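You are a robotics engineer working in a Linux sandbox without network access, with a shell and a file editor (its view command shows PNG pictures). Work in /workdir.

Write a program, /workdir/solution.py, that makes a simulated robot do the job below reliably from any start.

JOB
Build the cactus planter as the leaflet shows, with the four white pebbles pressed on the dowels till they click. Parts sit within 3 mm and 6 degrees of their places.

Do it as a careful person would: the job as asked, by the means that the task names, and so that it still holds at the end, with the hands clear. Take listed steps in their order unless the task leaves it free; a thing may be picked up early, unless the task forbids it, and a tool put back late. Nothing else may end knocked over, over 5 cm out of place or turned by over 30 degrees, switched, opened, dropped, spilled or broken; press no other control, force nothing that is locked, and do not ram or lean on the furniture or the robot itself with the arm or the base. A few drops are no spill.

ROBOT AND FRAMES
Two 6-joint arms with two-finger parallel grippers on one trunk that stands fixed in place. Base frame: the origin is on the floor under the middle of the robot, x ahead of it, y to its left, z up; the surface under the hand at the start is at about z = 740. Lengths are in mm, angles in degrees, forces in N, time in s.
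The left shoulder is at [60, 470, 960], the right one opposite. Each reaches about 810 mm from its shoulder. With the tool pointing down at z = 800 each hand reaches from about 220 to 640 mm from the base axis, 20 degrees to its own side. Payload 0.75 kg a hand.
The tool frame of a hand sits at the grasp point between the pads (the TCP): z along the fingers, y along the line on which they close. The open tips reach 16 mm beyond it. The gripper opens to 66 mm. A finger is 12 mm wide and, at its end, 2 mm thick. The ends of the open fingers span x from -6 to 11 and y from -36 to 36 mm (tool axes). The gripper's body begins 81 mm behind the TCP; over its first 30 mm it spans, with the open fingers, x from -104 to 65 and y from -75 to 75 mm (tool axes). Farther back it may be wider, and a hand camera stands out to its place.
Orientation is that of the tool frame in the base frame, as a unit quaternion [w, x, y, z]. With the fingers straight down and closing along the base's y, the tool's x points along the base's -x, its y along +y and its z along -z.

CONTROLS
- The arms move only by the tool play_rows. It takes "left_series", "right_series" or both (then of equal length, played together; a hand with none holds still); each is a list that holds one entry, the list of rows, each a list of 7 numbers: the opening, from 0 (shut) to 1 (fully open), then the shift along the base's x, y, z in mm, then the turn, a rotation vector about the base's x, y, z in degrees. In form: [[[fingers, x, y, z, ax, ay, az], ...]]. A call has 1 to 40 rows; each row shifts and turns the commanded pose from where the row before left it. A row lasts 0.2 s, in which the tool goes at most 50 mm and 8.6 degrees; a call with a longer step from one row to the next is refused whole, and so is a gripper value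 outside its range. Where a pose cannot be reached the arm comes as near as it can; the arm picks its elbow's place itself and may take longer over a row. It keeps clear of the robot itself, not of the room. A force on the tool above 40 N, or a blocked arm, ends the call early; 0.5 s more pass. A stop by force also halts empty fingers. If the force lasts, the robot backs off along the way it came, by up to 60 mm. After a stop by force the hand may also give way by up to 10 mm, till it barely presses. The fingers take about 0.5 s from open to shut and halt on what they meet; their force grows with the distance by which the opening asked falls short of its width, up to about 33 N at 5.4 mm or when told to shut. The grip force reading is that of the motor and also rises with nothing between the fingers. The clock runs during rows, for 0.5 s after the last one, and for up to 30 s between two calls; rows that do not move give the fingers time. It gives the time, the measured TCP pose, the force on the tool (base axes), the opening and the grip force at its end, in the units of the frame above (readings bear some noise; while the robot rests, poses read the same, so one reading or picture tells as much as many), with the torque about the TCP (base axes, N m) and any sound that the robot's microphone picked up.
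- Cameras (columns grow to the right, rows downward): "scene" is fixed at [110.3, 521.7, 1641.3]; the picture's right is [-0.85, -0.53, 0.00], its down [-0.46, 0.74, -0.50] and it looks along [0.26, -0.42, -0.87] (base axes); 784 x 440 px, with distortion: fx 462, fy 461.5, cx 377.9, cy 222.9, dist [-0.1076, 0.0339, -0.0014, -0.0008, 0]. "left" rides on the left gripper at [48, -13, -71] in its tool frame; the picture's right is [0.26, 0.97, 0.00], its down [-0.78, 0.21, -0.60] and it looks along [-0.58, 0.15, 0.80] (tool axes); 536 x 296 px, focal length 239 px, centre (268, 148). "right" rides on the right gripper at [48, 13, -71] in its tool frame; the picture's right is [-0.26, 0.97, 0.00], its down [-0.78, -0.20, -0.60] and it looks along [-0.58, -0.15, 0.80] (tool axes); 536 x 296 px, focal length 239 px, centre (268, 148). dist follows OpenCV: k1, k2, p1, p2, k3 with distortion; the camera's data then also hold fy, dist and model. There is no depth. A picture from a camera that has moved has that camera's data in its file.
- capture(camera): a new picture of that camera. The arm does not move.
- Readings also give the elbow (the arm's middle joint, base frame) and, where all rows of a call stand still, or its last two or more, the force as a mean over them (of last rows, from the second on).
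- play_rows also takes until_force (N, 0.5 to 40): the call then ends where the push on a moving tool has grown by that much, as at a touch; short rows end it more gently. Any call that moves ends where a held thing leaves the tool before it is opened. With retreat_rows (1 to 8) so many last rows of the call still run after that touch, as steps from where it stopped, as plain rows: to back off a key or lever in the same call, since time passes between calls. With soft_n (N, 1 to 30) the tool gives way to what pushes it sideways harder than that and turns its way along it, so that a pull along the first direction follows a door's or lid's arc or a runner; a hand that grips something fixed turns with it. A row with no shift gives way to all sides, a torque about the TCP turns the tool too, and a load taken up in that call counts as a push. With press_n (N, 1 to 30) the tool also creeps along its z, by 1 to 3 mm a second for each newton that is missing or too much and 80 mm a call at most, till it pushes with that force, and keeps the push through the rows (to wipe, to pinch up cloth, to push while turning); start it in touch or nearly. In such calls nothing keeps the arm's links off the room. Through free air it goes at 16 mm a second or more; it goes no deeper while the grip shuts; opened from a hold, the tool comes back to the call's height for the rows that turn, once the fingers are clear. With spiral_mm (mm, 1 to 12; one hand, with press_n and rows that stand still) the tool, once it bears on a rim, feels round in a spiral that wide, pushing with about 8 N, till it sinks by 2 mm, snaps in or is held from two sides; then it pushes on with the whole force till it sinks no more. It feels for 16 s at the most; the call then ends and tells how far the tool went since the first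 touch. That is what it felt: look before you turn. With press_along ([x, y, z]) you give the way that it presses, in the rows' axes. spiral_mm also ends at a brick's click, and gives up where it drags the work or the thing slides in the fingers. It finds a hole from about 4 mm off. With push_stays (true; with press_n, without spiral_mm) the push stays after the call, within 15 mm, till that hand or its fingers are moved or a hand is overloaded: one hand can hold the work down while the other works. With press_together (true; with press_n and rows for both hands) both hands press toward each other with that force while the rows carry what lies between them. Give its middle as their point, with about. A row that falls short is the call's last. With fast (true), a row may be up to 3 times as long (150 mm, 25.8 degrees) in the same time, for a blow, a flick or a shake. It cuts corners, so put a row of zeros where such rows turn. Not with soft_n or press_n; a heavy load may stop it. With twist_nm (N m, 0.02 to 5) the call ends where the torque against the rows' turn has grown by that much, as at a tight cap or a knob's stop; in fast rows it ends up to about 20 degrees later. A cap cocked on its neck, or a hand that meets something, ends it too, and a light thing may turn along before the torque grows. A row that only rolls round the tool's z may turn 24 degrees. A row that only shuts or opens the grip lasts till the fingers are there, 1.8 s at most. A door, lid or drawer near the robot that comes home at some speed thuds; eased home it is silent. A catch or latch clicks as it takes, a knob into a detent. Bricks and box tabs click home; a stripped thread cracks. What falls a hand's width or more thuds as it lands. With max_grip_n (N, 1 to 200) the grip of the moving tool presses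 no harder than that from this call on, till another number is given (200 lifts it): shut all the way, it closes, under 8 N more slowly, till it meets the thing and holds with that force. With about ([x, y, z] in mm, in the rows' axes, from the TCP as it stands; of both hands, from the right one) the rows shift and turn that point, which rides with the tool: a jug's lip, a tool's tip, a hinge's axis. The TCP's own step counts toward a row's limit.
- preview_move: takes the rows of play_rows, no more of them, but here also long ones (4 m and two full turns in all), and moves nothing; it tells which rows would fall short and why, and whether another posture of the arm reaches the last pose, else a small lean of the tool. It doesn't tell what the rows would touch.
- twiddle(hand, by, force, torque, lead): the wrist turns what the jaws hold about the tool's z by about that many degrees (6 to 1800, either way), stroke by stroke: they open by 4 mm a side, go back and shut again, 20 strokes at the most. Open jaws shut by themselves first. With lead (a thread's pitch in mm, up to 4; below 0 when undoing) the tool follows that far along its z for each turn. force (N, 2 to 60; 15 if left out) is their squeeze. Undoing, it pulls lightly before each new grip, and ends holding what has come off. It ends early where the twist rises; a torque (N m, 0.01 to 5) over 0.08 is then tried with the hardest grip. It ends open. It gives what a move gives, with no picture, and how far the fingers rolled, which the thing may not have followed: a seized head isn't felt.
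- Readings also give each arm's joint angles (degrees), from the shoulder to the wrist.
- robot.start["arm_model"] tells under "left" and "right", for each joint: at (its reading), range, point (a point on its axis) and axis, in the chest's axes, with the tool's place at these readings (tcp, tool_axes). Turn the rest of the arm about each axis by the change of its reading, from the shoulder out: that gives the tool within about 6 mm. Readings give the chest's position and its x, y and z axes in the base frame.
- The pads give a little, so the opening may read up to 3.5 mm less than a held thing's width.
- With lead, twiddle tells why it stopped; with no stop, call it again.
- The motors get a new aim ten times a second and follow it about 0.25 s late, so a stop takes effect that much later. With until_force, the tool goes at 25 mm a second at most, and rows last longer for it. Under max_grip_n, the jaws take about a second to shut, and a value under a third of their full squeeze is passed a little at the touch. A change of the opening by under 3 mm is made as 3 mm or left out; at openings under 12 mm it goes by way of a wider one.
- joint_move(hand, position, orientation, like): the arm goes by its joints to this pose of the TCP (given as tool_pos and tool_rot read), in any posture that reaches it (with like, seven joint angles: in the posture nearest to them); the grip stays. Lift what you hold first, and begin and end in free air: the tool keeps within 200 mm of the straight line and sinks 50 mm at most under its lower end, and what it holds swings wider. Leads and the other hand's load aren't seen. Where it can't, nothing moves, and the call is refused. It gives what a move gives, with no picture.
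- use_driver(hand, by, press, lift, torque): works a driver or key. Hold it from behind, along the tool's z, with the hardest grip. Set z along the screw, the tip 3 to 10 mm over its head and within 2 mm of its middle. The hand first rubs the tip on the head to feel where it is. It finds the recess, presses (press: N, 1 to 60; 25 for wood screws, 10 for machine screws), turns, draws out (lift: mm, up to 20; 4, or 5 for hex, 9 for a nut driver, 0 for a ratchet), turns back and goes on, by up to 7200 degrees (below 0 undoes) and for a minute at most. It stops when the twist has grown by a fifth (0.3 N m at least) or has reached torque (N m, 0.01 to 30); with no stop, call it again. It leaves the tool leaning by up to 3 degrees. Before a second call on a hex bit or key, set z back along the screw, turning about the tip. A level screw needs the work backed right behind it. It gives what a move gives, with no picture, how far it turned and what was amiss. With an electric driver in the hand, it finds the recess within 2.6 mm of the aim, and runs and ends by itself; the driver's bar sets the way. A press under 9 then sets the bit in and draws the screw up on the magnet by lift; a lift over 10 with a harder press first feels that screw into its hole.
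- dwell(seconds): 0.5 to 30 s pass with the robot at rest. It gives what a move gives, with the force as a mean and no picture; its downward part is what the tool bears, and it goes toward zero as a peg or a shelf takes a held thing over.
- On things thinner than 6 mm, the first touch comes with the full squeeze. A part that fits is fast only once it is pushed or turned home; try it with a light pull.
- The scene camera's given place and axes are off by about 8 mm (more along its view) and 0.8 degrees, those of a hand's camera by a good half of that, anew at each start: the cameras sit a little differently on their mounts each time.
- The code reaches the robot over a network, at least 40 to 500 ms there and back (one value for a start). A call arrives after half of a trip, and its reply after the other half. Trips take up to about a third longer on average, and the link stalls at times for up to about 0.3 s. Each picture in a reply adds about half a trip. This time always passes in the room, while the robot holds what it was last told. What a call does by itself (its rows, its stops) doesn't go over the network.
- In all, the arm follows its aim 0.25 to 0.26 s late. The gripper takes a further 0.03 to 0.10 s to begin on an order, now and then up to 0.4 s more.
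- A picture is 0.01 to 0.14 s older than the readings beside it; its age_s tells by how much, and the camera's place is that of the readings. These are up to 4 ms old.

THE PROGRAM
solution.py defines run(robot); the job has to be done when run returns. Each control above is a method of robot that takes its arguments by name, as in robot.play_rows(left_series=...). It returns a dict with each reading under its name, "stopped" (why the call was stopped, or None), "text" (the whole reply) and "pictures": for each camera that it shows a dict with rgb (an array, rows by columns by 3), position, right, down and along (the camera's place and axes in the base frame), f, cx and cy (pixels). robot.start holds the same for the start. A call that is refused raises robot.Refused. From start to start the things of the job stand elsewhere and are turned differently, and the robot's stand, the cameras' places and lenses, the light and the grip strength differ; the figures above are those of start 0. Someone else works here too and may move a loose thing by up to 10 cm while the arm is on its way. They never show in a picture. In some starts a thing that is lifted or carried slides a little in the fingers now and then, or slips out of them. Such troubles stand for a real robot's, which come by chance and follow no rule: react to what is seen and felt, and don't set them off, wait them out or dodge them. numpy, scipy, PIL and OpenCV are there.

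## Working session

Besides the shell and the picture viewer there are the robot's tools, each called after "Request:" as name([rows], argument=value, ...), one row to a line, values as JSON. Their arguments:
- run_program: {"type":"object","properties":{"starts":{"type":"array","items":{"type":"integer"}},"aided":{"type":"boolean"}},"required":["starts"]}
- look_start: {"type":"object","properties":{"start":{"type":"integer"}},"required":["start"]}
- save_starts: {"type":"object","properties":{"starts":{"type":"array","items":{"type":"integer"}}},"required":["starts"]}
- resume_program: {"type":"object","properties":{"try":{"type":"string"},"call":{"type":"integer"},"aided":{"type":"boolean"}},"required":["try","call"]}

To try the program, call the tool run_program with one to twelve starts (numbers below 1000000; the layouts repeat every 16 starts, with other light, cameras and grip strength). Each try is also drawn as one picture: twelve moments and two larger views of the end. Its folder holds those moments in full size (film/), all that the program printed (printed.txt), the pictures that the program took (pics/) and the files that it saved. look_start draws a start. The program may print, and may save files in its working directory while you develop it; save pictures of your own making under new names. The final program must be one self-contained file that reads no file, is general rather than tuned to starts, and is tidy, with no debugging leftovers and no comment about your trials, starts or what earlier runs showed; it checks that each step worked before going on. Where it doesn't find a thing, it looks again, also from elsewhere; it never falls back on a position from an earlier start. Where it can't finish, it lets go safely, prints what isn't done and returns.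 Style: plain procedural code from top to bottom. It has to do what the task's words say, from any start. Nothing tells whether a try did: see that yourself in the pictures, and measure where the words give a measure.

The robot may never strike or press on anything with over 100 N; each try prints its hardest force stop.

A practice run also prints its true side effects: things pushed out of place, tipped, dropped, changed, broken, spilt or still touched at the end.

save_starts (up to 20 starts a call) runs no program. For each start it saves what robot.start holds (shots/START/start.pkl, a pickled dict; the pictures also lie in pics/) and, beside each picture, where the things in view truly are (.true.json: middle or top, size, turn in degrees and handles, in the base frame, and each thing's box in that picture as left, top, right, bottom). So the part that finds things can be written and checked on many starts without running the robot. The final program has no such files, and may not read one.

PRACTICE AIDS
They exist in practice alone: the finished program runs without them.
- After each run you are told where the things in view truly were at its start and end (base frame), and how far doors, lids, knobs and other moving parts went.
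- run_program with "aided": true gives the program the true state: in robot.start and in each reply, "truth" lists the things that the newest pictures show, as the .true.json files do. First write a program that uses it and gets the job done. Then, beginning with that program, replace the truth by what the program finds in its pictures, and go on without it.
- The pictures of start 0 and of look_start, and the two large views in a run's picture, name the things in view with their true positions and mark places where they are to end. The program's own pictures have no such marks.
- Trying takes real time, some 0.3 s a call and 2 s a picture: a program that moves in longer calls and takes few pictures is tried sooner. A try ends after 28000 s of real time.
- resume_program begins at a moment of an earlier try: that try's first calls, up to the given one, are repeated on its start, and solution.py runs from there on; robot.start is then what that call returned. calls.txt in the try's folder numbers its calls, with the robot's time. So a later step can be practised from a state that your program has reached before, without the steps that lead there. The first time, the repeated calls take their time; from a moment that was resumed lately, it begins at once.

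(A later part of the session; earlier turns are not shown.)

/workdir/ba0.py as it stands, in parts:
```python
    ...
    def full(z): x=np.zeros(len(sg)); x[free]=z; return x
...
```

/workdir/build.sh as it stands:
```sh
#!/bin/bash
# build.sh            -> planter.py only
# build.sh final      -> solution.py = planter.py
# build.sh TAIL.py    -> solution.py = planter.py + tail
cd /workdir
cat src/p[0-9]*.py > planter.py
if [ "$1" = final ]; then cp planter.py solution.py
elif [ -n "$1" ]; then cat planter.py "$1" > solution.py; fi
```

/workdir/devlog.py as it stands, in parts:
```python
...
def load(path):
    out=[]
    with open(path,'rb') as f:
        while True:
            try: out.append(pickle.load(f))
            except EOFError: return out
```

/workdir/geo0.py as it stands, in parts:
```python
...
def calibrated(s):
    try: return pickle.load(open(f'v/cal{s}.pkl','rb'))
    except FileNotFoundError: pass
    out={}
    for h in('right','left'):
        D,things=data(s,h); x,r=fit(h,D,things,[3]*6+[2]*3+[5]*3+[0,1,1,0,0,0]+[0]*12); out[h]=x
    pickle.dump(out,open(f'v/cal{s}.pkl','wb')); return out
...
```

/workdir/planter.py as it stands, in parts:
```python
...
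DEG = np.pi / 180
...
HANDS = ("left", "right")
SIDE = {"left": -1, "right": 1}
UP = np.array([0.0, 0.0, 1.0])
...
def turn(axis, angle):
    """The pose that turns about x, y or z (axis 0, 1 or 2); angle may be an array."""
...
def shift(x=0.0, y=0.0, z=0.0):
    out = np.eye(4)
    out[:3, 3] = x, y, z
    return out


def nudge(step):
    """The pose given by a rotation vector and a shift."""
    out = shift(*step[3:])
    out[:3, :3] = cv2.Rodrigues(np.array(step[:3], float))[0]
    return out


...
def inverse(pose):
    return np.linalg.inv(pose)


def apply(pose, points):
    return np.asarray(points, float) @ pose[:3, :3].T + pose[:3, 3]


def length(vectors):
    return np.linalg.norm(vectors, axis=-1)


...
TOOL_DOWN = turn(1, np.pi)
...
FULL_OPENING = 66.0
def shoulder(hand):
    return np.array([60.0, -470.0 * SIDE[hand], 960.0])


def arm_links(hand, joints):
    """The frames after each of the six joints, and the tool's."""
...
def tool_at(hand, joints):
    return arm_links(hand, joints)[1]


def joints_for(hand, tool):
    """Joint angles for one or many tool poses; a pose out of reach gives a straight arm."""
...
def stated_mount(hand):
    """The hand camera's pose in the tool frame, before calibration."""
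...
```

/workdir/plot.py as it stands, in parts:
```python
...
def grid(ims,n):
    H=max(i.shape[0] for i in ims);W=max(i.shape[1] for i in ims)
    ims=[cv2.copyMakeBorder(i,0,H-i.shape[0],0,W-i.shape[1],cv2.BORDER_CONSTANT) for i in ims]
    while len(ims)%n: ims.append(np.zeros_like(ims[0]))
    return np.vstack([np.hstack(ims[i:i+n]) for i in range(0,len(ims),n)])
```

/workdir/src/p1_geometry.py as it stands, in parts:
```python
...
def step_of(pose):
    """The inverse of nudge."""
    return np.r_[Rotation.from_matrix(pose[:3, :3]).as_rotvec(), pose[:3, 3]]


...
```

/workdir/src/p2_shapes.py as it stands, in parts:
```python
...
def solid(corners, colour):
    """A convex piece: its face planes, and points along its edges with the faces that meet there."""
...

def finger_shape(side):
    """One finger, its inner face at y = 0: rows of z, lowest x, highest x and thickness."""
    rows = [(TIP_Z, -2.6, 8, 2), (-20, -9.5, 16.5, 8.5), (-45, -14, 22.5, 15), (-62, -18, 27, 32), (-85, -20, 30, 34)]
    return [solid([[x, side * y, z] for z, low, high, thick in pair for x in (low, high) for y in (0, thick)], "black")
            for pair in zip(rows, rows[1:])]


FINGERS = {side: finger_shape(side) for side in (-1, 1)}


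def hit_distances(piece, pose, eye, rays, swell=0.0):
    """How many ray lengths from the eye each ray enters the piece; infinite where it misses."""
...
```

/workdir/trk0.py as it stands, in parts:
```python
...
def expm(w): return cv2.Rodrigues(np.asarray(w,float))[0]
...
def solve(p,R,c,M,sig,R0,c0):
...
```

View /workdir/v/a.png

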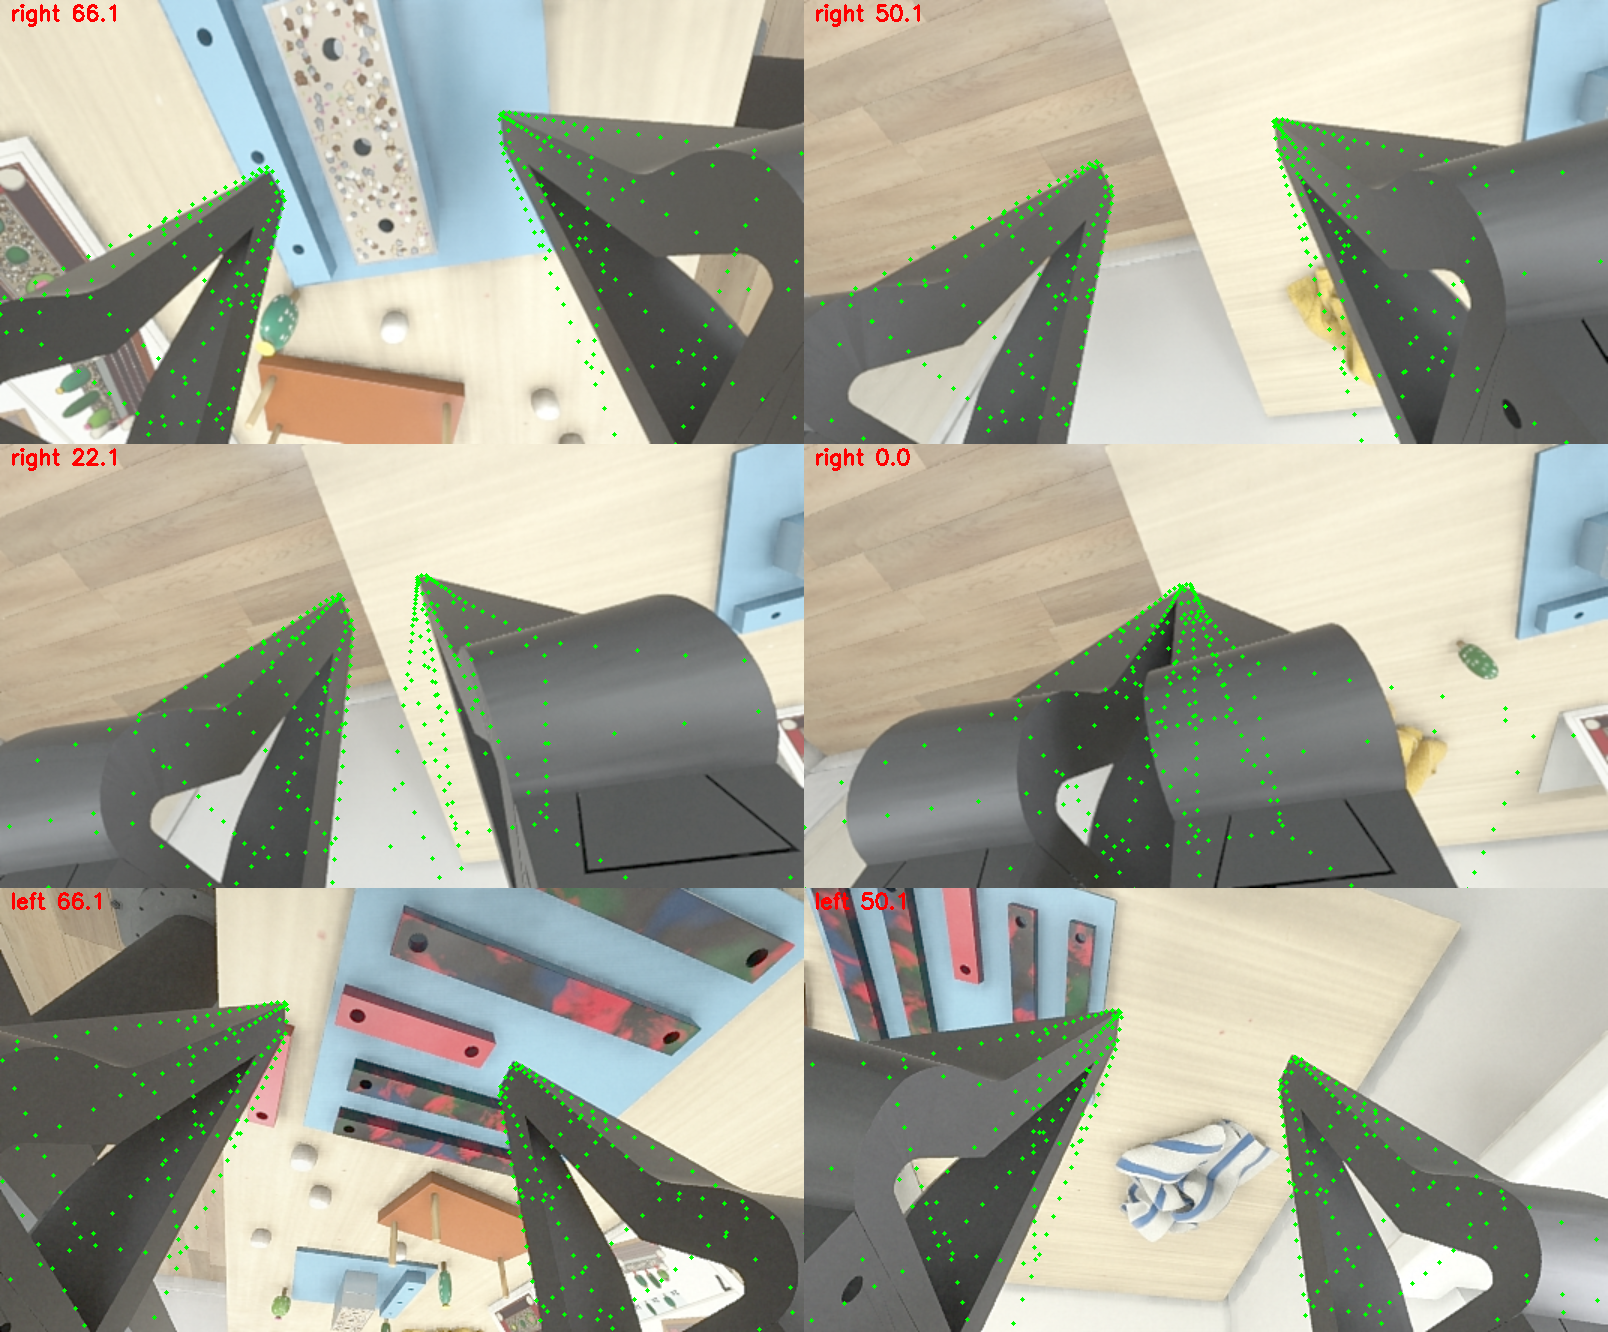

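```bash
cd /workdir && cat > t.py <<'EOF'
from planter import *
import geo0, devlog, plot, pickle
from scipy.optimize import minimize
np.set_printoptions(precision=1,suppress=True,linewidth=200)
D=[]
for s in (3,5,10,11):
    L=devlog.load(f'runs/005_start{s}/log.pkl'); X=geo0.calibrated(s); w={}; G={}
    for i,(n,kw,r,t) in enumerate(L):
        for h in HANDS:
            if h+'_gripper_width' in r: w[h]=r[h+'_gripper_width']
        for h,p in r['pictures'].items():
            if h=='scene' or i<3: continue
            G.setdefault((h,round(w[h]/4)),[]).append((w[h],p['rgb'].max(2)))
    for (h,k),v in G.items():
        x=X[h]; M=stated_mount(h); M[:3,:3]=geo0.expm(np.radians(x[6:9]))@M[:3,:3]; M[:3,3]+=x[9:12]
        I=np.percentile([a[1] for a in v],70,axis=0); m=(I<.5*np.percentile(I,85))
        D.append((h,np.mean([a[0] for a in v]),M,m[1::2,1::2]))
    del L
print(len(D))
def mask(rows,w,M):
    im=np.zeros((148,268),np.uint8)
    for s in(-1,1):
        for pair in zip(rows,rows[1:]):
            C=np.array([[x,s*(y+w/2),z] for z,lo,hi,a,b in pair for x in(lo,hi) for y in(a,b)])
            Y=apply(inverse(M),C); i,j=np.nonzero((Y[:,None,2]>2)&(Y[None,:,2]<=2))
            Z=np.vstack([Y[Y[:,2]>2],Y[i]+(Y[j]-Y[i])*((Y[i,2]-2)/(Y[i,2]-Y[j,2]))[:,None]])
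            if len(Z)<3: continue
            u=(Z[:,:2]/Z[:,2:]*238.9+[268,148]-1.5)/2
            cv2.fillConvexPoly(im,cv2.convexHull((u*16).astype(np.int32)),1,8,4)
    return im>0
def cost(rows):
    c=0
    for h,w,M,m in D:
        k=mask(rows,w,M); c+=3*(m&~k).sum()+(k&~m).sum()
    return c/len(D)
rows=np.array([(15.5,-2.4,7.7,0,2),(-20,-9.5,16.5,1.5,9),(-42,-14,22,3,16),(-56,-16,27,4,32),(-85,-18,27,4,32)],float)
best=cost(rows); rng=np.random.default_rng(0)
for it in range(4000):
    r=rows.copy(); 
    for k in range(rng.integers(1,3)):
        i,j=rng.integers(5),rng.integers(5)
        if (i,j) in((0,0),(0,3),(4,0)): continue
        r[i,j]+=rng.normal()*(.3 if i==0 else 1.2)
    c=cost(r)
    if c<best: best=c;rows=r
print(best);print(rows)
cv2.imwrite('v/a.png',plot.grid([np.dstack([m,mask(rows,w,M),m]).astype(np.uint8)*255 for h,w,M,m in D[:20]],5))
EOF
python t.py
```

```text
32
3960.9375
[[ 15.5  -1.1   7.3   0.    2.6]
 [-17.2 -11.1  14.7   2.2  15.7]
 [-36.2 -20.3  19.5   5.5  22.5]
 [-47.7 -23.8  27.1   6.1  27.8]
 [-85.  -16.7  16.7   4.9  23. ]]
```

View /workdir/v/a.png

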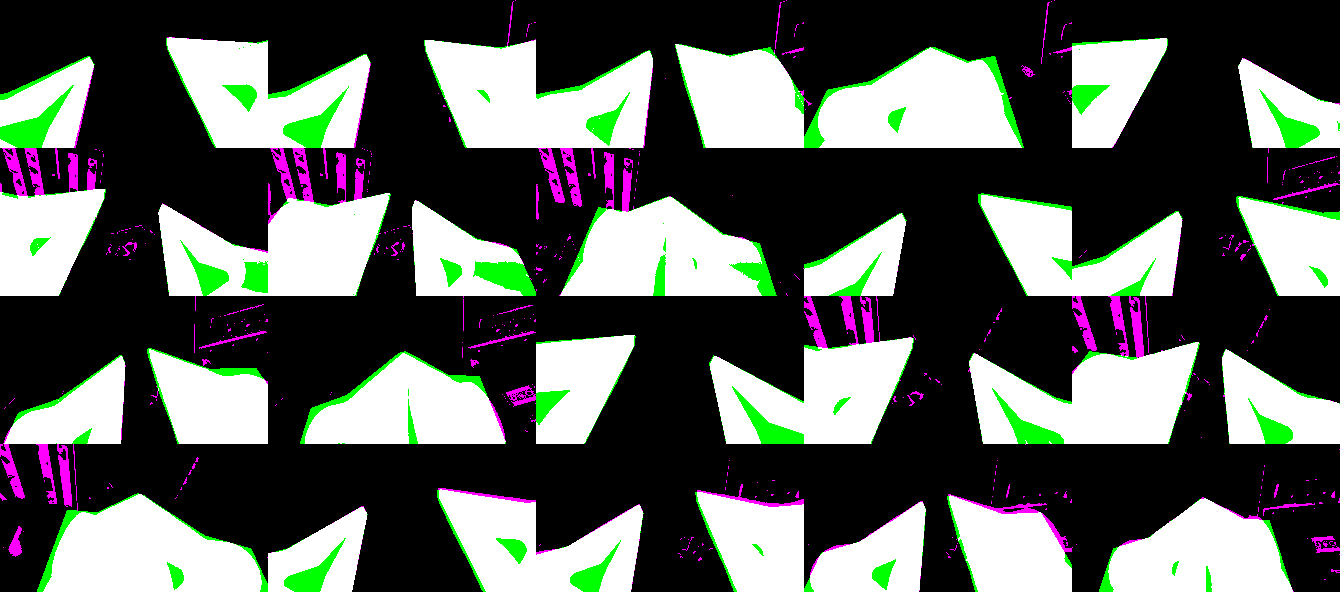

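```bash
cd /workdir && python - <<'EOF'
s=open('src/p2_shapes.py').read()
a=s.index('def finger_shape'); b=s.index('FINGERS =')
s=s[:a]+'''def finger_shape(side):
    """One finger of the shut gripper, from rows of z and the spans in x and y there."""
    rows = [(15.5, (-1.5, 7.5), (0, 2.6)), (-17, (-11, 15), (2.2, 15.5)), (-36, (-20, 19.5), (5.5, 22.5)),
            (-48, (-24, 27), (6, 28)), (-85, (-20, 20), (5, 25))]
    return [solid([[x, side * y, z] for z, xs, ys in pair for x in xs for y in ys], "black")
            for pair in zip(rows, rows[1:])]


'''+s[b:]
open('src/p2_shapes.py','w').write(s)
EOF
./build.sh && cat > survey_opt.py <<'EOF'
from planter import *
import plot
np.set_printoptions(precision=2,suppress=True,linewidth=200)
h='right'; M=stated_mount(h); f=238.9
u,v=np.meshgrid(np.arange(0,536,4)+2,np.arange(0,296,4)+2)
rays=np.c_[(u.ravel()-268)/f,(v.ravel()-148)/f,np.ones(u.size)]@M[:3,:3].T
fm=np.zeros(u.size,bool)
for s in(-1,1):
    for pc in FINGERS[s]: fm|=np.isfinite(hit_distances(pc,shift(0,s*33),M[:3,3],rays,1.5))
fm=fm.reshape(u.shape)
gx,gy=np.meshgrid(np.arange(240,701,20.),np.arange(-600,201,20.),indexing='ij'); G=np.c_[gx.ravel(),gy.ravel(),np.full(gx.size,750.)]
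wt=np.where(G[:,1]>60,.5,1.)*np.where(G[:,1]<-540,.5,1)
rng=np.random.default_rng(3)
LM=np.r_[np.c_[rng.uniform(300,560,40),rng.uniform(-380,-130,40),np.full(40,748.)],np.c_[rng.uniform(420,580,20),rng.uniform(-90,90,20),np.full(20,756.)]]
def cam(q,x): return tool_at(h,q+x[:6])@nudge(x[6:])@M
def see(C,X):
    Y=apply(inverse(C),X); p=Y[:,:2]/np.maximum(Y[:,2:],1)*f+[268,148]
    ok=(Y[:,2]>30)&(p>8).all(1)&(p<[528,288]).all(1); ok[ok]=~fm[(p[ok,1]/4).astype(int),(p[ok,0]/4).astype(int)]
    return p,ok
body=np.array([[x,y,z] for x in(-104,75) for y in(-75,75) for z in(-81,-130)]+[[0,-36,16],[0,36,16]])
cands=[]
while len(cands)<2500:
    T=shift(rng.uniform(230,600),rng.uniform(-560,80),rng.uniform(905,1080)); a=rng.uniform(-np.pi,np.pi)
    T=T@turn(2,a)@turn(1,rng.uniform(0,45)*DEG)@turn(2,rng.uniform(-np.pi,np.pi))@TOOL_DOWN
    q=joints_for(h,T)
    if length(tool_at(h,q)[:3,3]-T[:3,3])>1 or (q<np.array([-40,-40,25,-70,25,-150])*DEG).any() or (q>np.array([68,62,125,70,115,150])*DEG).any(): continue
    B=apply(T,body)
    if B[:,2].min()<895 or B[:,0].max()>640 or B[:,0].min()<130: continue
    C=cam(q,np.zeros(12)); p,ok=see(C,G); d=G-C[:3,3]; r=length(d); cs=-d[:,2]/r
    cover=ok*np.clip(300/r,0,1.15)**1.5*np.clip((cs-.55)/.3,0,1)
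    if cover.sum()<40: continue
    p,ok=see(C,LM); J=[]
    for e in np.diag([1e-4]*9+[.01]*3): J.append(((see(cam(q,e),LM)[0]-p)/e.sum())[ok].ravel())
    for k in range(3):
        for sel in(np.arange(60)<40,np.arange(60)>=40):
            D=np.zeros((60,3)); 
            if k<2: D[sel,k]=.01
            else: D[sel]=np.cross(UP,LM[sel]-LM[sel].mean(0))*1e-4
            J.append(((see(C,LM+D)[0]-p)/.01)[ok].ravel())
    J=np.array(J).T; H=J.T@J/.5**2
    N=np.zeros((18,6)); N[6:12]=np.eye(6); Q=np.diag([1/(.08*DEG)**2]*3+[1/.3**2]*3)
    H=H-H@N@np.linalg.solve(N.T@H@N+Q,N.T@H)
    cands.append((q,cover,H))
P0=np.diag(1/np.r_[np.array([1,.6,.8,2.2,1.3,1.2])*DEG,[.4*DEG]*3,[4.]*3,[100.]*6]**2)
# error that matters: thing seen from a look pose, then touched by the tool
W=np.zeros((18,18))
for k in range(60):
    T=shift(rng.uniform(300,520),rng.uniform(-450,0),760)@turn(2,rng.uniform(-2.5,2.5))@turn(1,rng.uniform(-.2,.5))@TOOL_DOWN
    q1=joints_for(h,T);q0=joints_for(h,T@shift(0,0,-70)); J=np.zeros((6,18))
    def g(x):
        Y=apply(inverse(cam(q0,0*x)),T[:3,3]); A=tool_at(h,q1+x[:6]); return np.r_[apply(cam(q0,x),Y)-A[:3,3],A[:2,2]*60,A[2,3]*.5]
    for i,e in enumerate(np.diag([1e-4]*9+[.01]*3)): J[:,i]=(g(e)-g(0*e))/e.sum()
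    W+=J.T@J/60
def score(S):
    c=sum(cands[i][1] for i in S); H=P0+sum(cands[i][2] for i in S)
    return (wt*(1-np.exp(-c/1.3))).sum()/wt.sum()-.35*np.sqrt(np.trace(W@np.linalg.inv(H)))
S=[]
for k in range(14): S.append(max(range(len(cands)),key=lambda i:score(S+[i])))
for rep in range(2):
    for k in range(14): S[k]=max(range(len(cands)),key=lambda i:score(S[:k]+S[k+1:]+[i]))
H=P0+sum(cands[i][2] for i in S); print('err',np.sqrt(np.trace(W@np.linalg.inv(H)))); sd=np.sqrt(np.diag(np.linalg.inv(H))); print(sd[:9]/DEG,sd[9:12])
Q=np.array([cands[i][0] for i in S]); park=joints_for(h,shift(330,-560,1050)@TOOL_DOWN)
cost=lambda o:np.abs(np.diff(np.vstack([park,Q[o],park]),axis=0)*[2,2,2,1,1,1]).max(1).sum()
o=np.arange(14)
for it in range(30000):
    i,j=sorted(rng.integers(0,15,2)); n=np.r_[o[:i],o[i:j][::-1],o[j:]] if it%2 else np.insert(np.delete(o,min(i,13)),min(j,13),o[min(i,13)])
    if cost(n)<cost(o)+rng.exponential(.3*(1-it/30000)): o=n
print(np.round(Q[o]/DEG).astype(int).tolist(),cost(o)/DEG,park/DEG)
for q in Q[o]: print(tool_at(h,q)[:3,3],cam(q,np.zeros(12))[:3,2])
c=sum(cands[i][1] for i in S).reshape(gx.shape); print(np.round(c[::-2,::-2],1))
EOF
time python survey_opt.py
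```

```text
err 0.5302960438748978
[0.99 0.06 0.09 0.03 0.05 0.38 0.04 0.05 0.38] [0.23 0.21 0.31]
[[-10, 10, 102, 26, 97, -10], [13, 3, 94, 10, 104, 0], [15, 26, 83, -1, 100, 46], [-22, 20, 84, 44, 71, 105], [-12, 8, 87, 36, 66, 134], [30, 35, 43, 31, 109, 47], [44, 33, 54, 35, 84, 59], [43, 45, 54, 33, 48, 38], [67, 20, 64, 1, 96, 48], [66, 28, 82, -39, 78, -116], [34, 34, 72, -34, 60, -140], [55, 35, 58, -28, 63, -111], [37, 49, 30, -10, 82, -149], [-8, 22, 75, -8, 86, -111]] 956.170346144149 [-18.43 -14.03 107.05   0.    86.98 -18.43]
[ 371.04 -437.77  980.05] [ 0.22  0.3  -0.93]
[ 345.88 -369.79 1037.93] [ 0.24  0.06 -0.97]
[ 419.63 -374.14  934.32] [ 0.02 -0.55 -0.84]
[ 555.77 -528.04 1001.82] [-0.15  0.3  -0.94]
[ 540.55 -461.81 1073.21] [-0.14  0.34 -0.93]
[ 429.03 -144.68 1066.04] [ 0.19  0.1  -0.98]
[ 367.3    -7.61 1028.66] [ 0.22  0.19 -0.96]
[489.16  41.89 934.64] [ 0.65  0.33 -0.68]
[ 233.01  -47.54 1056.2 ] [ 0.58  0.06 -0.81]
[359.44 -93.73 942.74] [-0.06 -0.28 -0.96]
[ 578.89 -232.7   926.26] [-0.1  -0.17 -0.98]
[477.05 -24.11 993.09] [ 0.01  0.31 -0.95]
[ 580.37 -124.65  983.79] [-0.27  0.15 -0.95]
[ 504.94 -559.89  984.3 ] [-0.06  0.49 -0.87]
[[0.6 1.  1.3 1.1 1.6 1.8 0.9 1.5 1.8 1.9 2.  2.1 1.6 1.6 1.9 1.2 1.8 1.9 2.  2.1 2.1]
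 [0.8 1.3 1.7 2.  2.7 2.9 2.6 2.7 2.9 3.1 3.3 3.3 2.9 3.  2.7 2.3 2.5 3.  1.8 1.5 0.8]
 [1.  1.7 2.1 2.6 3.3 2.7 3.7 4.1 3.1 3.4 3.7 4.  4.3 4.4 3.6 2.9 3.3 2.7 1.4 1.2 1. ]
 [1.2 2.  2.6 3.  2.8 3.  4.  4.3 3.6 3.2 2.9 3.4 4.5 4.8 4.4 3.1 4.  3.3 2.1 2.  1.1]
 [0.9 1.8 2.5 2.7 3.4 3.2 3.3 3.4 3.5 4.  3.7 4.3 4.  3.7 4.  3.4 4.5 4.4 3.  2.2 2. ]
 [0.4 2.4 2.7 3.  4.5 5.4 5.6 3.6 3.7 5.  5.3 5.  3.9 4.1 4.4 3.7 4.7 4.6 3.8 2.2 2. ]
 [0.3 1.9 2.1 3.9 5.3 5.6 4.5 3.8 3.6 3.6 4.6 3.8 5.4 5.1 4.4 5.5 4.9 4.1 3.  2.8 2. ]
 [1.3 1.6 2.2 3.4 4.1 4.4 4.7 3.8 3.  3.  4.4 4.8 3.3 4.6 4.9 5.4 4.9 3.2 2.9 2.7 3.1]
 [1.3 1.6 1.8 3.5 4.1 4.3 4.5 3.9 3.2 3.3 3.7 4.2 3.1 3.7 5.  5.4 5.4 2.6 2.6 3.2 3. ]
 [1.  1.1 1.3 3.7 2.9 3.1 2.5 3.7 3.  3.1 3.1 4.1 4.  3.1 3.3 4.8 4.4 3.6 3.3 3.2 2.2]
 [1.3 1.6 1.8 2.1 2.4 3.1 3.3 4.5 4.  4.1 4.2 4.4 3.8 3.  2.8 4.1 3.8 3.3 2.1 2.5 2.3]
 [0.5 1.2 1.2 1.3 1.5 1.6 2.7 2.8 3.4 3.4 3.3 2.8 3.3 2.7 2.7 2.6 3.  2.1 2.4 2.2 1.2]]
real	0m9.015s
user	0m9.113s
sys	0m0.056s
```

```bash
cd /workdir && cat > src/p3_motion.py <<'EOF'


# ---------------------------------------------------------------- moving

FRICTION = np.array([0.33, 0.85, 0.6, 0.25, 0.2, 0.3]) * DEG
SHAKE = np.outer([1.7, -1.55, 1.4, -1.25, 1.1, -1.0, 0.9, -0.8, 0], FRICTION * [1, 1, -1, 1, 1, 1])
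PARKED = np.array([-18, -14, 107, 0, 87, -18]) * DEG


def new_arm(hand):
    """joints are as read, offsets make them true, aim is what the motors were last told."""
    return SimpleNamespace(hand=hand, joints=None, aim=None, trim=np.zeros(6), offsets=np.zeros(6),
                           mount=stated_mount(hand), order=FULL_OPENING, opening=FULL_OPENING, held=None)


def tool_of(arm):
    return tool_at(arm.hand, arm.joints + arm.offsets)


def reading_for(arm, tool):
    """What the joints read when the tool truly has this pose."""
    return joints_for(arm.hand, tool) - arm.offsets


def note(world, reply):
    for hand, arm in world.arms.items():
        tool = shift(*reply[hand + "_tool_pos"])
        tool[:3, :3] = Rotation.from_quat(np.roll(reply[hand + "_tool_rot"], -1)).as_matrix()
        arm.joints = joints_for(hand, tool)
        arm.opening = reply[hand + "_gripper_width"]
    return reply


def aim_for(arm, joints):
    """The aim at which these joints rest in the middle of their friction, against gravity."""
    sag = np.zeros(np.shape(joints))
    sag[..., 1] = -1.4
    sag[..., 2] = -0.5
    return joints + sag * DEG + arm.trim


def play(world, arm, aims, **options):
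    """Sends the motors through these aims, one a row, and returns the last reply."""
    rows = []
    for aim in aims:
        before, after = tool_at(arm.hand, np.array([arm.aim, aim]))
        move = after[:3, 3] - before[:3, 3]
        spin = step_of(after @ inverse(before))[:3] / DEG
        parts = int(max(length(move) / 49, length(spin) / 8.4)) + 1
        rows += [np.r_[arm.order / FULL_OPENING, move / parts, spin / parts].tolist()] * parts
        arm.aim = aim
    for first in range(0, len(rows), 40):
        series = {arm.hand + "_series": [rows[first:first + 40]]}
        reply = note(world, world.robot.play_rows(**series, **options))
        if reply["stopped"]:
            arm.aim = aim_for(arm, arm.joints)
            break
    return reply


def anchor(world, arm, joints):
    """Goes to these joints by an absolute move, after which the aim is known exactly."""
    aim = aim_for(arm, joints)
    tool = tool_at(arm.hand, aim)
    note(world, world.robot.joint_move(
        hand=arm.hand, position=tool[:3, 3].tolist(),
        orientation=np.roll(Rotation.from_matrix(tool[:3, :3]).as_quat(), 1).tolist(),
        like=np.insert(aim / DEG, 2, 0).tolist()))
    arm.aim = aim


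def densely(waypoints, count=12):
    return np.vstack([waypoints[0]] + [np.linspace(a, b, count + 1)[1:] for a, b in zip(waypoints, waypoints[1:])])


def glide(world, arm, waypoints, pace=36.0, **options):
    """Goes through joint waypoints at pace mm a row, pushing each joint through its friction."""
    path = densely([arm.joints, *waypoints])
    tools = tool_at(arm.hand, path)
    shifts = length(np.diff(tools[:, :3, 3], axis=0))
    turns = length(np.diff(tools[:, :3, :3], axis=0).reshape(-1, 9)) / np.sqrt(2)
    effort = np.r_[0, np.cumsum(np.maximum(shifts, turns / DEG * 4.7) / pace + 1e-9)]
    count = int(effort[-1]) + 3
    speeds = np.minimum(2.5, np.minimum(np.arange(count) + 1, count - np.arange(count)))
    marks = np.r_[0, np.cumsum(speeds)] / speeds.sum() * effort[-1]
    stops = np.column_stack([np.interp(marks, effort, angles) for angles in path.T])
    steps = np.diff(stops, axis=0)
    push = np.tanh(steps / speeds[:, None] * speeds.sum() / (0.05 * DEG)) * FRICTION
    aims = aim_for(arm, stops[1:]) + push
    return play(world, arm, [*aims, aims[-1], aims[-1] - push[-1]], **options)
EOF
cat > tail_survey.py <<'EOF'

SURVEY = np.array([[-10, 10, 102, 26, 97, -10], [13, 3, 94, 10, 104, 0], [15, 26, 83, -1, 100, 46], [-22, 20, 84, 44, 71, 105], [-12, 8, 87, 36, 66, 134], [30, 35, 43, 31, 109, 47], [44, 33, 54, 35, 84, 59], [43, 45, 54, 33, 48, 38], [67, 20, 64, 1, 96, 48], [66, 28, 82, -39, 78, -116], [34, 34, 72, -34, 60, -140], [55, 35, 58, -28, 63, -111], [37, 49, 30, -10, 82, -149], [-8, 22, 75, -8, 86, -111]])*DEG
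def run(robot):
    import sys,pickle; sys.path.insert(0,'/workdir'); import devlog
    robot=devlog.Log(robot)
    world=SimpleNamespace(robot=robot,arms={h:new_arm(h) for h in HANDS})
    note(world,robot.start); out=[]
    for arm in world.arms.values():
        anchor(world,arm,arm.joints-np.array([0,5,0,0,0,0])*DEG); glide(world,arm,[PARKED])
    for arm in world.arms.values():
        for k,q in enumerate(SURVEY):
            r=glide(world,arm,[q]); q1=arm.joints
            if r['stopped']: print(arm.hand,k,r['stopped'])
            robot.capture(camera=arm.hand)
            play(world,arm,aim_for(arm,q)+SHAKE); out.append((arm.hand,q,q1,arm.joints,arm.aim))
        glide(world,arm,[PARKED])
    pickle.dump(out,open('out.pkl','wb'))
EOF
./build.sh tail_survey.py
```

```text
(no output)
```

Request:
run_program(starts=[32,33,34,35,36,37,38,39], aided=true)

```text
start 32: the program ran to its end; ended at 214 s after 90 calls; force stops 0; side effects: none; picture: runs/007_start32/film.png
truly, at the start (base frame, mm): planter base middle [510.0, 32.0, 774.0], turned 54.0 degrees; long slat middle [346.0, 194.0, 754.0], turned -1.0 degrees; long slat middle [393.0, 260.0, 754.0], turned 11.0 degrees; long slat middle [374.0, 362.0, 754.0], turned 11.0 degrees; long slat middle [364.0, 413.0, 754.0], turned 11.0 degrees; short slat middle [269.0, -35.0, 746.0], turned 116.0 degrees; short slat middle [529.0, 291.0, 751.0], turned 125.0 degrees; gravel bed middle [407.0, -225.0, 774.0], turned -90.0 degrees; round pebble cactus middle [481.0, -391.0, 765.0], turned -102.0 degrees; tall pebble cactus middle [304.0, -15.0, 752.0], turned 93.0 degrees; flat pebble cactus middle [255.0, -254.0, 771.0], turned -4.0 degrees; pebble finial middle [343.0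, 95.0, 750.0], turned -80.0 degrees; pebble finial middle [541.0, -375.0, 750.0], turned -136.0 degrees; pebble finial middle [318.0, -321.0, 758.0], turned -172.0 degrees; pebble finial middle [466.0, -447.0, 750.0], turned 147.0 degrees; slat board middle [383.0, 311.0, 744.0], turned -79.0 degrees
truly, at the end (base frame, mm): planter base middle [510.0, 32.0, 774.0], turned 54.0 degrees; long slat middle [346.0, 194.0, 754.0], turned -1.0 degrees; long slat middle [393.0, 260.0, 754.0], turned 11.0 degrees; long slat middle [374.0, 362.0, 754.0], turned 11.0 degrees; long slat middle [364.0, 413.0, 754.0], turned 11.0 degrees; short slat middle [529.0, 291.0, 751.0], turned 125.0 degrees; gravel bed middle [407.0, -225.0, 774.0], turned -90.0 degrees; round pebble cactus middle [481.0, -391.0, 765.0], turned -102.0 degrees; flat pebble cactus middle [255.0, -254.0, 771.0], turned -4.0 degrees; pebble finial middle [343.0, 95.0, 750.0], turned -80.0 degrees; pebble finial middle [541.0, -375.0, 750.0], turned -136.0 degrees; pebble finial middle [318.0, -321.0, 758.0], turned -172.0 degrees; pebble finial middle [466.0, -447.0, 750.0], turned 147.0 degrees; slat board middle [383.0, 311.0, 744.0], turned -79.0 degrees; towel middle [652.0, 591.0, 761.0], its own corners [[757.0, 614.0, 758.0], [757.0, 530.0, 749.0], [608.0, 619.0, 742.0], [560.0, 724.0, 743.0]], 26% lying open

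start 33: the program ran to its end; ended at 187 s after 90 calls; force stops 0; side effects: none; picture: runs/007_start33/film.png
truly, at the start (base frame, mm): planter base middle [514.0, -107.0, 774.0], turned -88.0 degrees; long slat middle [325.0, -147.0, 746.0], turned -82.0 degrees; long slat middle [460.0, 113.0, 754.0], turned 0.0 degrees; long slat middle [460.0, 217.0, 754.0], turned 0.0 degrees; long slat middle [505.0, 280.0, 754.0], turned -16.0 degrees; short slat middle [300.0, 169.0, 746.0], turned 101.0 degrees; short slat middle [524.0, 165.0, 754.0], turned 0.0 degrees; gravel bed middle [462.0, -431.0, 774.0], turned -97.0 degrees; round pebble cactus middle [604.0, -334.0, 765.0], turned -105.0 degrees; tall pebble cactus middle [420.0, -73.0, 775.0], turned 154.0 degrees; flat pebble cactus middle [632.0, -191.0, 771.0], turned 122.0 degrees; pebble finial middle [384.0, -390.0, 758.0], turned 157.0 degrees; pebble finial middle [307.0, -376.0, 750.0], turned -158.0 degrees; pebble finial middle [391.0, -445.0, 758.0], turned -99.0 degrees; pebble finial middle [617.0, -275.0, 750.0], turned 20.0 degrees; slat board middle [460.0, 165.0, 744.0], turned -90.0 degrees
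truly, at the end (base frame, mm): planter base middle [514.0, -107.0, 774.0], turned -88.0 degrees; long slat middle [325.0, -147.0, 746.0], turned -82.0 degrees; long slat middle [460.0, 113.0, 754.0], turned 0.0 degrees; long slat middle [460.0, 217.0, 754.0], turned 0.0 degrees; long slat middle [505.0, 280.0, 754.0], turned -16.0 degrees; short slat middle [300.0, 169.0, 746.0], turned 101.0 degrees; short slat middle [524.0, 165.0, 754.0], turned 0.0 degrees; gravel bed middle [462.0, -431.0, 774.0], turned -97.0 degrees; round pebble cactus middle [604.0, -334.0, 765.0], turned -105.0 degrees; flat pebble cactus middle [632.0, -191.0, 771.0], turned 122.0 degrees; pebble finial middle [384.0, -390.0, 758.0], turned 157.0 degrees; pebble finial middle [307.0, -376.0, 750.0], turned -158.0 degrees; pebble finial middle [391.0, -445.0, 758.0], turned -99.0 degrees; cactus board middle [460.0, -375.0, 753.0], turned -90.0 degrees

start 34: the program ran to its end; ended at 186 s after 90 calls; force stops 0; side effects: none; picture: runs/007_start34/film.png
truly, at the start (base frame, mm): planter base middle [512.0, -11.0, 774.0], turned -86.0 degrees; long slat middle [393.0, 41.0, 751.0], turned -97.0 degrees; long slat middle [460.0, 213.0, 754.0], turned 0.0 degrees; long slat middle [460.0, 317.0, 754.0], turned 0.0 degrees; long slat middle [460.0, 369.0, 754.0], turned 0.0 degrees; short slat middle [318.0, 136.0, 746.0], turned 88.0 degrees; short slat middle [600.0, 248.0, 751.0], turned -64.0 degrees; gravel bed middle [431.0, -265.0, 774.0], turned -91.0 degrees; round pebble cactus middle [535.0, -399.0, 765.0], turned -89.0 degrees; tall pebble cactus middle [492.0, -170.0, 785.0], turned 30.0 degrees; flat pebble cactus middle [610.0, 1.0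, 771.0], turned 143.0 degrees; pebble finial middle [578.0, -161.0, 750.0], turned 150.0 degrees; pebble finial middle [305.0, -35.0, 750.0], turned 91.0 degrees; pebble finial middle [404.0, -157.0, 758.0], turned 163.0 degrees; pebble finial middle [349.0, -178.0, 758.0], turned -171.0 degrees; slat board middle [460.0, 265.0, 744.0], turned -90.0 degrees
truly, at the end (base frame, mm): planter base middle [512.0, -11.0, 774.0], turned -86.0 degrees; long slat middle [393.0, 41.0, 751.0], turned -97.0 degrees; long slat middle [460.0, 213.0, 754.0], turned 0.0 degrees; long slat middle [460.0, 317.0, 754.0], turned 0.0 degrees; long slat middle [460.0, 369.0, 754.0], turned 0.0 degrees; short slat middle [318.0, 136.0, 746.0], turned 88.0 degrees; short slat middle [600.0, 248.0, 751.0], turned -64.0 degrees; gravel bed middle [431.0, -265.0, 774.0], turned -91.0 degrees; round pebble cactus middle [535.0, -399.0, 765.0], turned -89.0 degrees; tall pebble cactus middle [492.0, -170.0, 785.0], turned 30.0 degrees; flat pebble cactus middle [610.0, 1.0, 771.0], turned 143.0 degrees; pebble finial middle [578.0, -161.0, 750.0], turned 150.0 degrees; pebble finial middle [305.0, -35.0, 750.0], turned 91.0 degrees; pebble finial middle [404.0, -157.0, 758.0], turned 163.0 degrees; pebble finial middle [349.0, -178.0, 758.0], turned -171.0 degrees; cactus board middle [434.0, -265.0, 753.0], turned -91.0 degrees

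start 35: the program ran to its end; ended at 204 s after 90 calls; force stops 0; side effects: none; picture: runs/007_start35/film.png
truly, at the start (base frame, mm): planter base middle [553.0, 133.0, 774.0], turned 166.0 degrees; long slat middle [460.0, 261.0, 754.0], turned 0.0 degrees; long slat middle [460.0, 313.0, 754.0], turned 0.0 degrees; long slat middle [460.0, 417.0, 754.0], turned 0.0 degrees; long slat middle [460.0, 469.0, 754.0], turned 0.0 degrees; short slat middle [396.0, 365.0, 754.0], turned 0.0 degrees; short slat middle [308.0, 280.0, 746.0], turned 88.0 degrees; gravel bed middle [479.0, -144.0, 774.0], turned -85.0 degrees; round pebble cactus middle [372.0, -231.0, 765.0], turned -140.0 degrees; tall pebble cactus middle [588.0, -312.0, 775.0], turned -55.0 degrees; flat pebble cactus middle [581.0, -10.0, 771.0], turned -79.0 degrees; pebble finial middle [374.0, 126.0, 750.0], turned -24.0 degrees; pebble finial middle [499.0, 25.0, 750.0], turned 33.0 degrees; pebble finial middle [347.0, 193.0, 750.0], turned -152.0 degrees; pebble finial middle [319.0, -8.0, 750.0], turned -165.0 degrees; slat board middle [460.0, 365.0, 744.0], turned -90.0 degrees
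truly, at the end (base frame, mm): planter base middle [553.0, 133.0, 774.0], turned 166.0 degrees; long slat middle [460.0, 261.0, 754.0], turned 0.0 degrees; long slat middle [460.0, 313.0, 754.0], turned 0.0 degrees; long slat middle [460.0, 417.0, 754.0], turned 0.0 degrees; long slat middle [460.0, 469.0, 754.0], turned 0.0 degrees; short slat middle [396.0, 365.0, 754.0], turned 0.0 degrees; short slat middle [308.0, 280.0, 746.0], turned 88.0 degrees; gravel bed middle [479.0, -144.0, 774.0], turned -85.0 degrees; round pebble cactus middle [372.0, -231.0, 765.0], turned -140.0 degrees; tall pebble cactus middle [588.0, -312.0, 775.0], turned -55.0 degrees; flat pebble cactus middle [581.0, -10.0, 771.0], turned -79.0 degrees; pebble finial middle [374.0, 126.0, 750.0], turned -24.0 degrees; pebble finial middle [499.0, 25.0, 750.0], turned 33.0 degrees; pebble finial middle [347.0, 193.0, 750.0], turned -152.0 degrees; pebble finial middle [319.0, -8.0, 750.0], turned -165.0 degrees; slat board middle [460.0, 365.0, 744.0], turned -90.0 degrees

start 36: the program ran to its end; ended at 197 s after 90 calls; force stops 0; side effects: none; picture: runs/007_start36/film.png
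truly, at the start (base frame, mm): planter base middle [545.0, 134.0, 774.0], turned -168.0 degrees; long slat middle [460.0, 261.0, 754.0], turned 0.0 degrees; long slat middle [460.0, 313.0, 754.0], turned 0.0 degrees; long slat middle [460.0, 417.0, 754.0], turned 0.0 degrees; long slat middle [469.0, 479.0, 754.0], turned -9.0 degrees; short slat middle [297.0, 311.0, 746.0], turned 72.0 degrees; short slat middle [625.0, 294.0, 746.0], turned -81.0 degrees; gravel bed middle [457.0, -175.0, 774.0], turned -90.0 degrees; round pebble cactus middle [328.0, -245.0, 765.0], turned -46.0 degrees; tall pebble cactus middle [578.0, -67.0, 775.0], turned 162.0 degrees; flat pebble cactus middle [586.0, -257.0, 771.0], turned -47.0 degrees; pebble finial middle [373.0, 172.0, 750.0], turned -10.0 degrees; pebble finial middle [339.0, -332.0, 750.0], turned 130.0 degrees; pebble finial middle [530.0, 8.0, 750.0], turned -27.0 degrees; pebble finial middle [669.0, -263.0, 750.0], turned -91.0 degrees; slat board middle [460.0, 365.0, 744.0], turned -90.0 degrees
truly, at the end (base frame, mm): planter base middle [545.0, 134.0, 774.0], turned -168.0 degrees; long slat middle [460.0, 261.0, 754.0], turned 0.0 degrees; long slat middle [460.0, 313.0, 754.0], turned 0.0 degrees; long slat middle [460.0, 417.0, 754.0], turned 0.0 degrees; long slat middle [469.0, 479.0, 754.0], turned -9.0 degrees; short slat middle [297.0, 311.0, 746.0], turned 72.0 degrees; short slat middle [625.0, 294.0, 746.0], turned -81.0 degrees; gravel bed middle [457.0, -175.0, 774.0], turned -90.0 degrees; pebble finial middle [373.0, 172.0, 750.0], turned -10.0 degrees; slat board middle [460.0, 365.0, 744.0], turned -90.0 degrees

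start 37: the program ran to its end; ended at 178 s after 90 calls; force stops 0; side effects: none; picture: runs/007_start37/film.png
truly, at the start (base frame, mm): planter base middle [577.0, -27.0, 774.0], turned -94.0 degrees; long slat middle [406.0, 79.0, 752.0], turned 124.0 degrees; long slat middle [463.0, 212.0, 754.0], turned 4.0 degrees; long slat middle [455.0, 316.0, 754.0], turned 4.0 degrees; long slat middle [451.0, 368.0, 754.0], turned 4.0 degrees; short slat middle [468.0, 471.0, 746.0], turned 135.0 degrees; short slat middle [548.0, 129.0, 753.0], turned -143.0 degrees; gravel bed middle [457.0, -275.0, 774.0], turned -90.0 degrees; tall pebble cactus middle [352.0, -71.0, 775.0], turned -173.0 degrees; flat pebble cactus middle [586.0, -357.0, 771.0], turned 163.0 degrees; pebble finial middle [363.0, -482.0, 750.0], turned 179.0 degrees; pebble finial middle [623.0, -430.0, 750.0], turned 19.0 degrees; pebble finial middle [438.0, -460.0, 750.0], turned 111.0 degrees; pebble finial middle [430.0, -48.0, 750.0], turned 117.0 degrees; cactus board middle [460.0, -275.0, 753.0], turned -90.0 degrees; slat board middle [459.0, 264.0, 744.0], turned -86.0 degrees
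truly, at the end (base frame, mm): planter base middle [577.0, -27.0, 774.0], turned -94.0 degrees; long slat middle [406.0, 79.0, 752.0], turned 124.0 degrees; long slat middle [463.0, 212.0, 754.0], turned 4.0 degrees; long slat middle [455.0, 316.0, 754.0], turned 4.0 degrees; long slat middle [451.0, 368.0, 754.0], turned 4.0 degrees; short slat middle [468.0, 471.0, 746.0], turned 135.0 degrees; short slat middle [548.0, 129.0, 753.0], turned -143.0 degrees; gravel bed middle [457.0, -275.0, 774.0], turned -90.0 degrees; round pebble cactus middle [384.0, -193.0, 766.0], turned 27.0 degrees; tall pebble cactus middle [352.0, -71.0, 775.0], turned -173.0 degrees; flat pebble cactus middle [586.0, -357.0, 771.0], turned 163.0 degrees; pebble finial middle [363.0, -482.0, 750.0], turned 179.0 degrees; pebble finial middle [623.0, -430.0, 750.0], turned 19.0 degrees; pebble finial middle [438.0, -460.0, 750.0], turned 111.0 degrees; pebble finial middle [430.0, -48.0, 750.0], turned 117.0 degrees; cactus board middle [460.0, -275.0, 753.0], turned -90.0 degrees

start 38: the program ran to its end; ended at 194 s after 90 calls; force stops 0; side effects: none; picture: runs/007_start38/film.png
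truly, at the start (base frame, mm): planter base middle [572.0, 7.0, 774.0], turned 30.0 degrees; long slat middle [379.0, 67.0, 751.0], turned -58.0 degrees; long slat middle [448.0, 210.0, 754.0], turned 1.0 degrees; long slat middle [446.0, 314.0, 754.0], turned 1.0 degrees; long slat middle [446.0, 366.0, 754.0], turned 1.0 degrees; short slat middle [319.0, 306.0, 753.0], turned 75.0 degrees; short slat middle [667.0, 195.0, 746.0], turned -52.0 degrees; gravel bed middle [457.0, -275.0, 774.0], turned -90.0 degrees; round pebble cactus middle [591.0, -204.0, 765.0], turned -164.0 degrees; tall pebble cactus middle [293.0, -242.0, 775.0], turned -49.0 degrees; flat pebble cactus middle [574.0, -118.0, 771.0], turned -156.0 degrees; pebble finial middle [344.0, -232.0, 751.0], turned 129.0 degrees; pebble finial middle [426.0, -64.0, 750.0], turned -166.0 degrees; pebble finial middle [320.0, -160.0, 750.0], turned 18.0 degrees; pebble finial middle [308.0, -84.0, 750.0], turned -102.0 degrees; slat board middle [447.0, 262.0, 744.0], turned -89.0 degrees
truly, at the end (base frame, mm): planter base middle [572.0, 7.0, 774.0], turned 30.0 degrees; long slat middle [379.0, 67.0, 751.0], turned -58.0 degrees; long slat middle [448.0, 210.0, 754.0], turned 1.0 degrees; long slat middle [446.0, 314.0, 754.0], turned 1.0 degrees; long slat middle [446.0, 366.0, 754.0], turned 1.0 degrees; short slat middle [319.0, 306.0, 753.0], turned 75.0 degrees; short slat middle [667.0, 195.0, 746.0], turned -52.0 degrees; gravel bed middle [457.0, -275.0, 774.0], turned -90.0 degrees; round pebble cactus middle [591.0, -204.0, 765.0], turned -164.0 degrees; tall pebble cactus middle [293.0, -242.0, 775.0], turned -49.0 degrees; flat pebble cactus middle [574.0, -118.0, 771.0],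 turned -156.0 degrees; pebble finial middle [344.0, -232.0, 751.0], turned 129.0 degrees; pebble finial middle [426.0, -64.0, 750.0], turned -166.0 degrees; pebble finial middle [320.0, -160.0, 750.0], turned 18.0 degrees; pebble finial middle [308.0, -84.0, 750.0], turned -102.0 degrees; cactus board middle [460.0, -275.0, 753.0], turned -90.0 degrees

start 39: the program ran to its end; ended at 177 s after 90 calls; force stops 0; side effects: none; picture: runs/007_start39/film.png
truly, at the start (base frame, mm): planter base middle [515.0, -5.0, 774.0], turned -7.0 degrees; long slat middle [600.0, 106.0, 751.0], turned 1.0 degrees; long slat middle [489.0, 205.0, 754.0], turned -8.0 degrees; long slat middle [503.0, 309.0, 754.0], turned -8.0 degrees; long slat middle [510.0, 360.0, 754.0], turned -8.0 degrees; short slat middle [356.0, 116.0, 746.0], turned 143.0 degrees; short slat middle [560.0, 248.0, 754.0], turned -8.0 degrees; gravel bed middle [457.0, -275.0, 774.0], turned -90.0 degrees; round pebble cactus middle [525.0, -150.0, 765.0], turned -142.0 degrees; tall pebble cactus middle [617.0, -164.0, 775.0], turned -180.0 degrees; flat pebble cactus middle [349.0, -29.0, 771.0], turned 104.0 degrees; pebble finial middle [581.0, -251.0, 750.0], turned 34.0 degrees; pebble finial middle [312.0, -268.0, 750.0], turned -171.0 degrees; pebble finial middle [390.0, -436.0, 750.0], turned -165.0 degrees; slat board middle [496.0, 257.0, 744.0], turned -98.0 degrees; cactus board middle [460.0, -275.0, 753.0], turned -90.0 degrees
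truly, at the end (base frame, mm): planter base middle [515.0, -5.0, 774.0], turned -7.0 degrees; long slat middle [600.0, 106.0, 751.0], turned 1.0 degrees; long slat middle [489.0, 205.0, 754.0], turned -8.0 degrees; long slat middle [503.0, 309.0, 754.0], turned -8.0 degrees; long slat middle [510.0, 360.0, 754.0], turned -8.0 degrees; short slat middle [356.0, 116.0, 746.0], turned 143.0 degrees; short slat middle [560.0, 248.0, 754.0], turned -8.0 degrees; gravel bed middle [457.0, -275.0, 774.0], turned -90.0 degrees; round pebble cactus middle [525.0, -150.0, 765.0], turned -142.0 degrees; tall pebble cactus middle [617.0, -164.0, 775.0], turned -180.0 degrees; flat pebble cactus middle [349.0, -29.0, 771.0], turned 104.0 degrees; pebble finial middle [581.0, -251.0, 750.0], turned 34.0 degrees; pebble finial middle [324.0, 27.0, 750.0], turned 29.0 degrees; pebble finial middle [312.0, -268.0, 750.0], turned -171.0 degrees; pebble finial middle [390.0, -436.0, 750.0], turned -165.0 degrees; cactus board middle [460.0, -275.0, 753.0], turned -90.0 degrees
```

```bash
cd /workdir
cat > t.py <<'EOF'
from planter import *
import glob,pickle
np.set_printoptions(precision=2,suppress=True,linewidth=200)
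A=[];E=[];G=[];E1=[]
for k,f in enumerate(sorted(glob.glob('runs/007*/out.pkl'))):
    for h,q,q1,q2,aim in pickle.load(open(f,'rb')):
        links,T=arm_links(h,q); rad=links[0][:3,0]
        A.append([1,(links[2][:3,3]-shoulder(h))@rad/300,links[2][:3,0]@rad,T[:3,2]@rad,np.cross(T[:3,2],UP)@links[3][:3,0]*SIDE[h],np.cross(T[:3,2],UP)@links[4][:3,1]]); E.append((aim-q2)/DEG); E1.append((q1-q)/DEG); G.append(2*k+(h=='right'))
A,E,G,E1=map(np.array,(A,E,G,E1))
print('glide err',E1.mean(0),E1.std(0))
for j,cols in enumerate([[0],[0,1,2,3],[0,2,3],[0,4],[0,5],[0]]):
    x=np.linalg.lstsq(A[:,cols],E[:,j],rcond=None)[0]; r=A[:,cols]@x-E[:,j]; m=np.array([r[G==g].mean() for g in range(16)])
    print(j,x,'%.2f'%r.std(),'within %.2f'%(r-m[G]).std(),m)
EOF
python t.py
```

```text
glide err [-0.   -0.28 -0.04 -0.03  0.09 -0.03] [0.16 0.42 0.56 0.25 0.36 0.21]
0 [-0.02] 0.10 within 0.09 [-0.01 -0.03  0.03 -0.05  0.04  0.02  0.    0.04  0.03  0.   -0.05 -0.02  0.01  0.01 -0.01 -0.02]
1 [-1.48 -1.07  0.95 -0.17] 0.20 within 0.19 [ 0.01 -0.05 -0.02  0.03 -0.07  0.01 -0.05 -0.01  0.01 -0.05 -0.03  0.12  0.03 -0.01  0.02  0.05]
2 [ 1.32 -1.93  0.02] 0.40 within 0.38 [ 0.07 -0.16  0.16 -0.03  0.2   0.11  0.08 -0.   -0.04 -0.1   0.02 -0.22 -0.05  0.12 -0.1  -0.03]
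3 [0.02 0.47] 0.13 within 0.12 [ 0.05 -0.02  0.   -0.01 -0.06 -0.01  0.03 -0.   -0.05  0.04  0.05 -0.   -0.07  0.   -0.01  0.08]
4 [0.01 0.32] 0.26 within 0.25 [-0.13  0.13 -0.12 -0.09 -0.13 -0.03 -0.05  0.06  0.    0.05  0.05  0.1   0.07 -0.03  0.05  0.06]
5 [0.01] 0.18 within 0.16 [-0.05  0.07  0.01 -0.17  0.07  0.09  0.07 -0.02  0.01 -0.03 -0.03 -0.1   0.03  0.05  0.01 -0.03]
```

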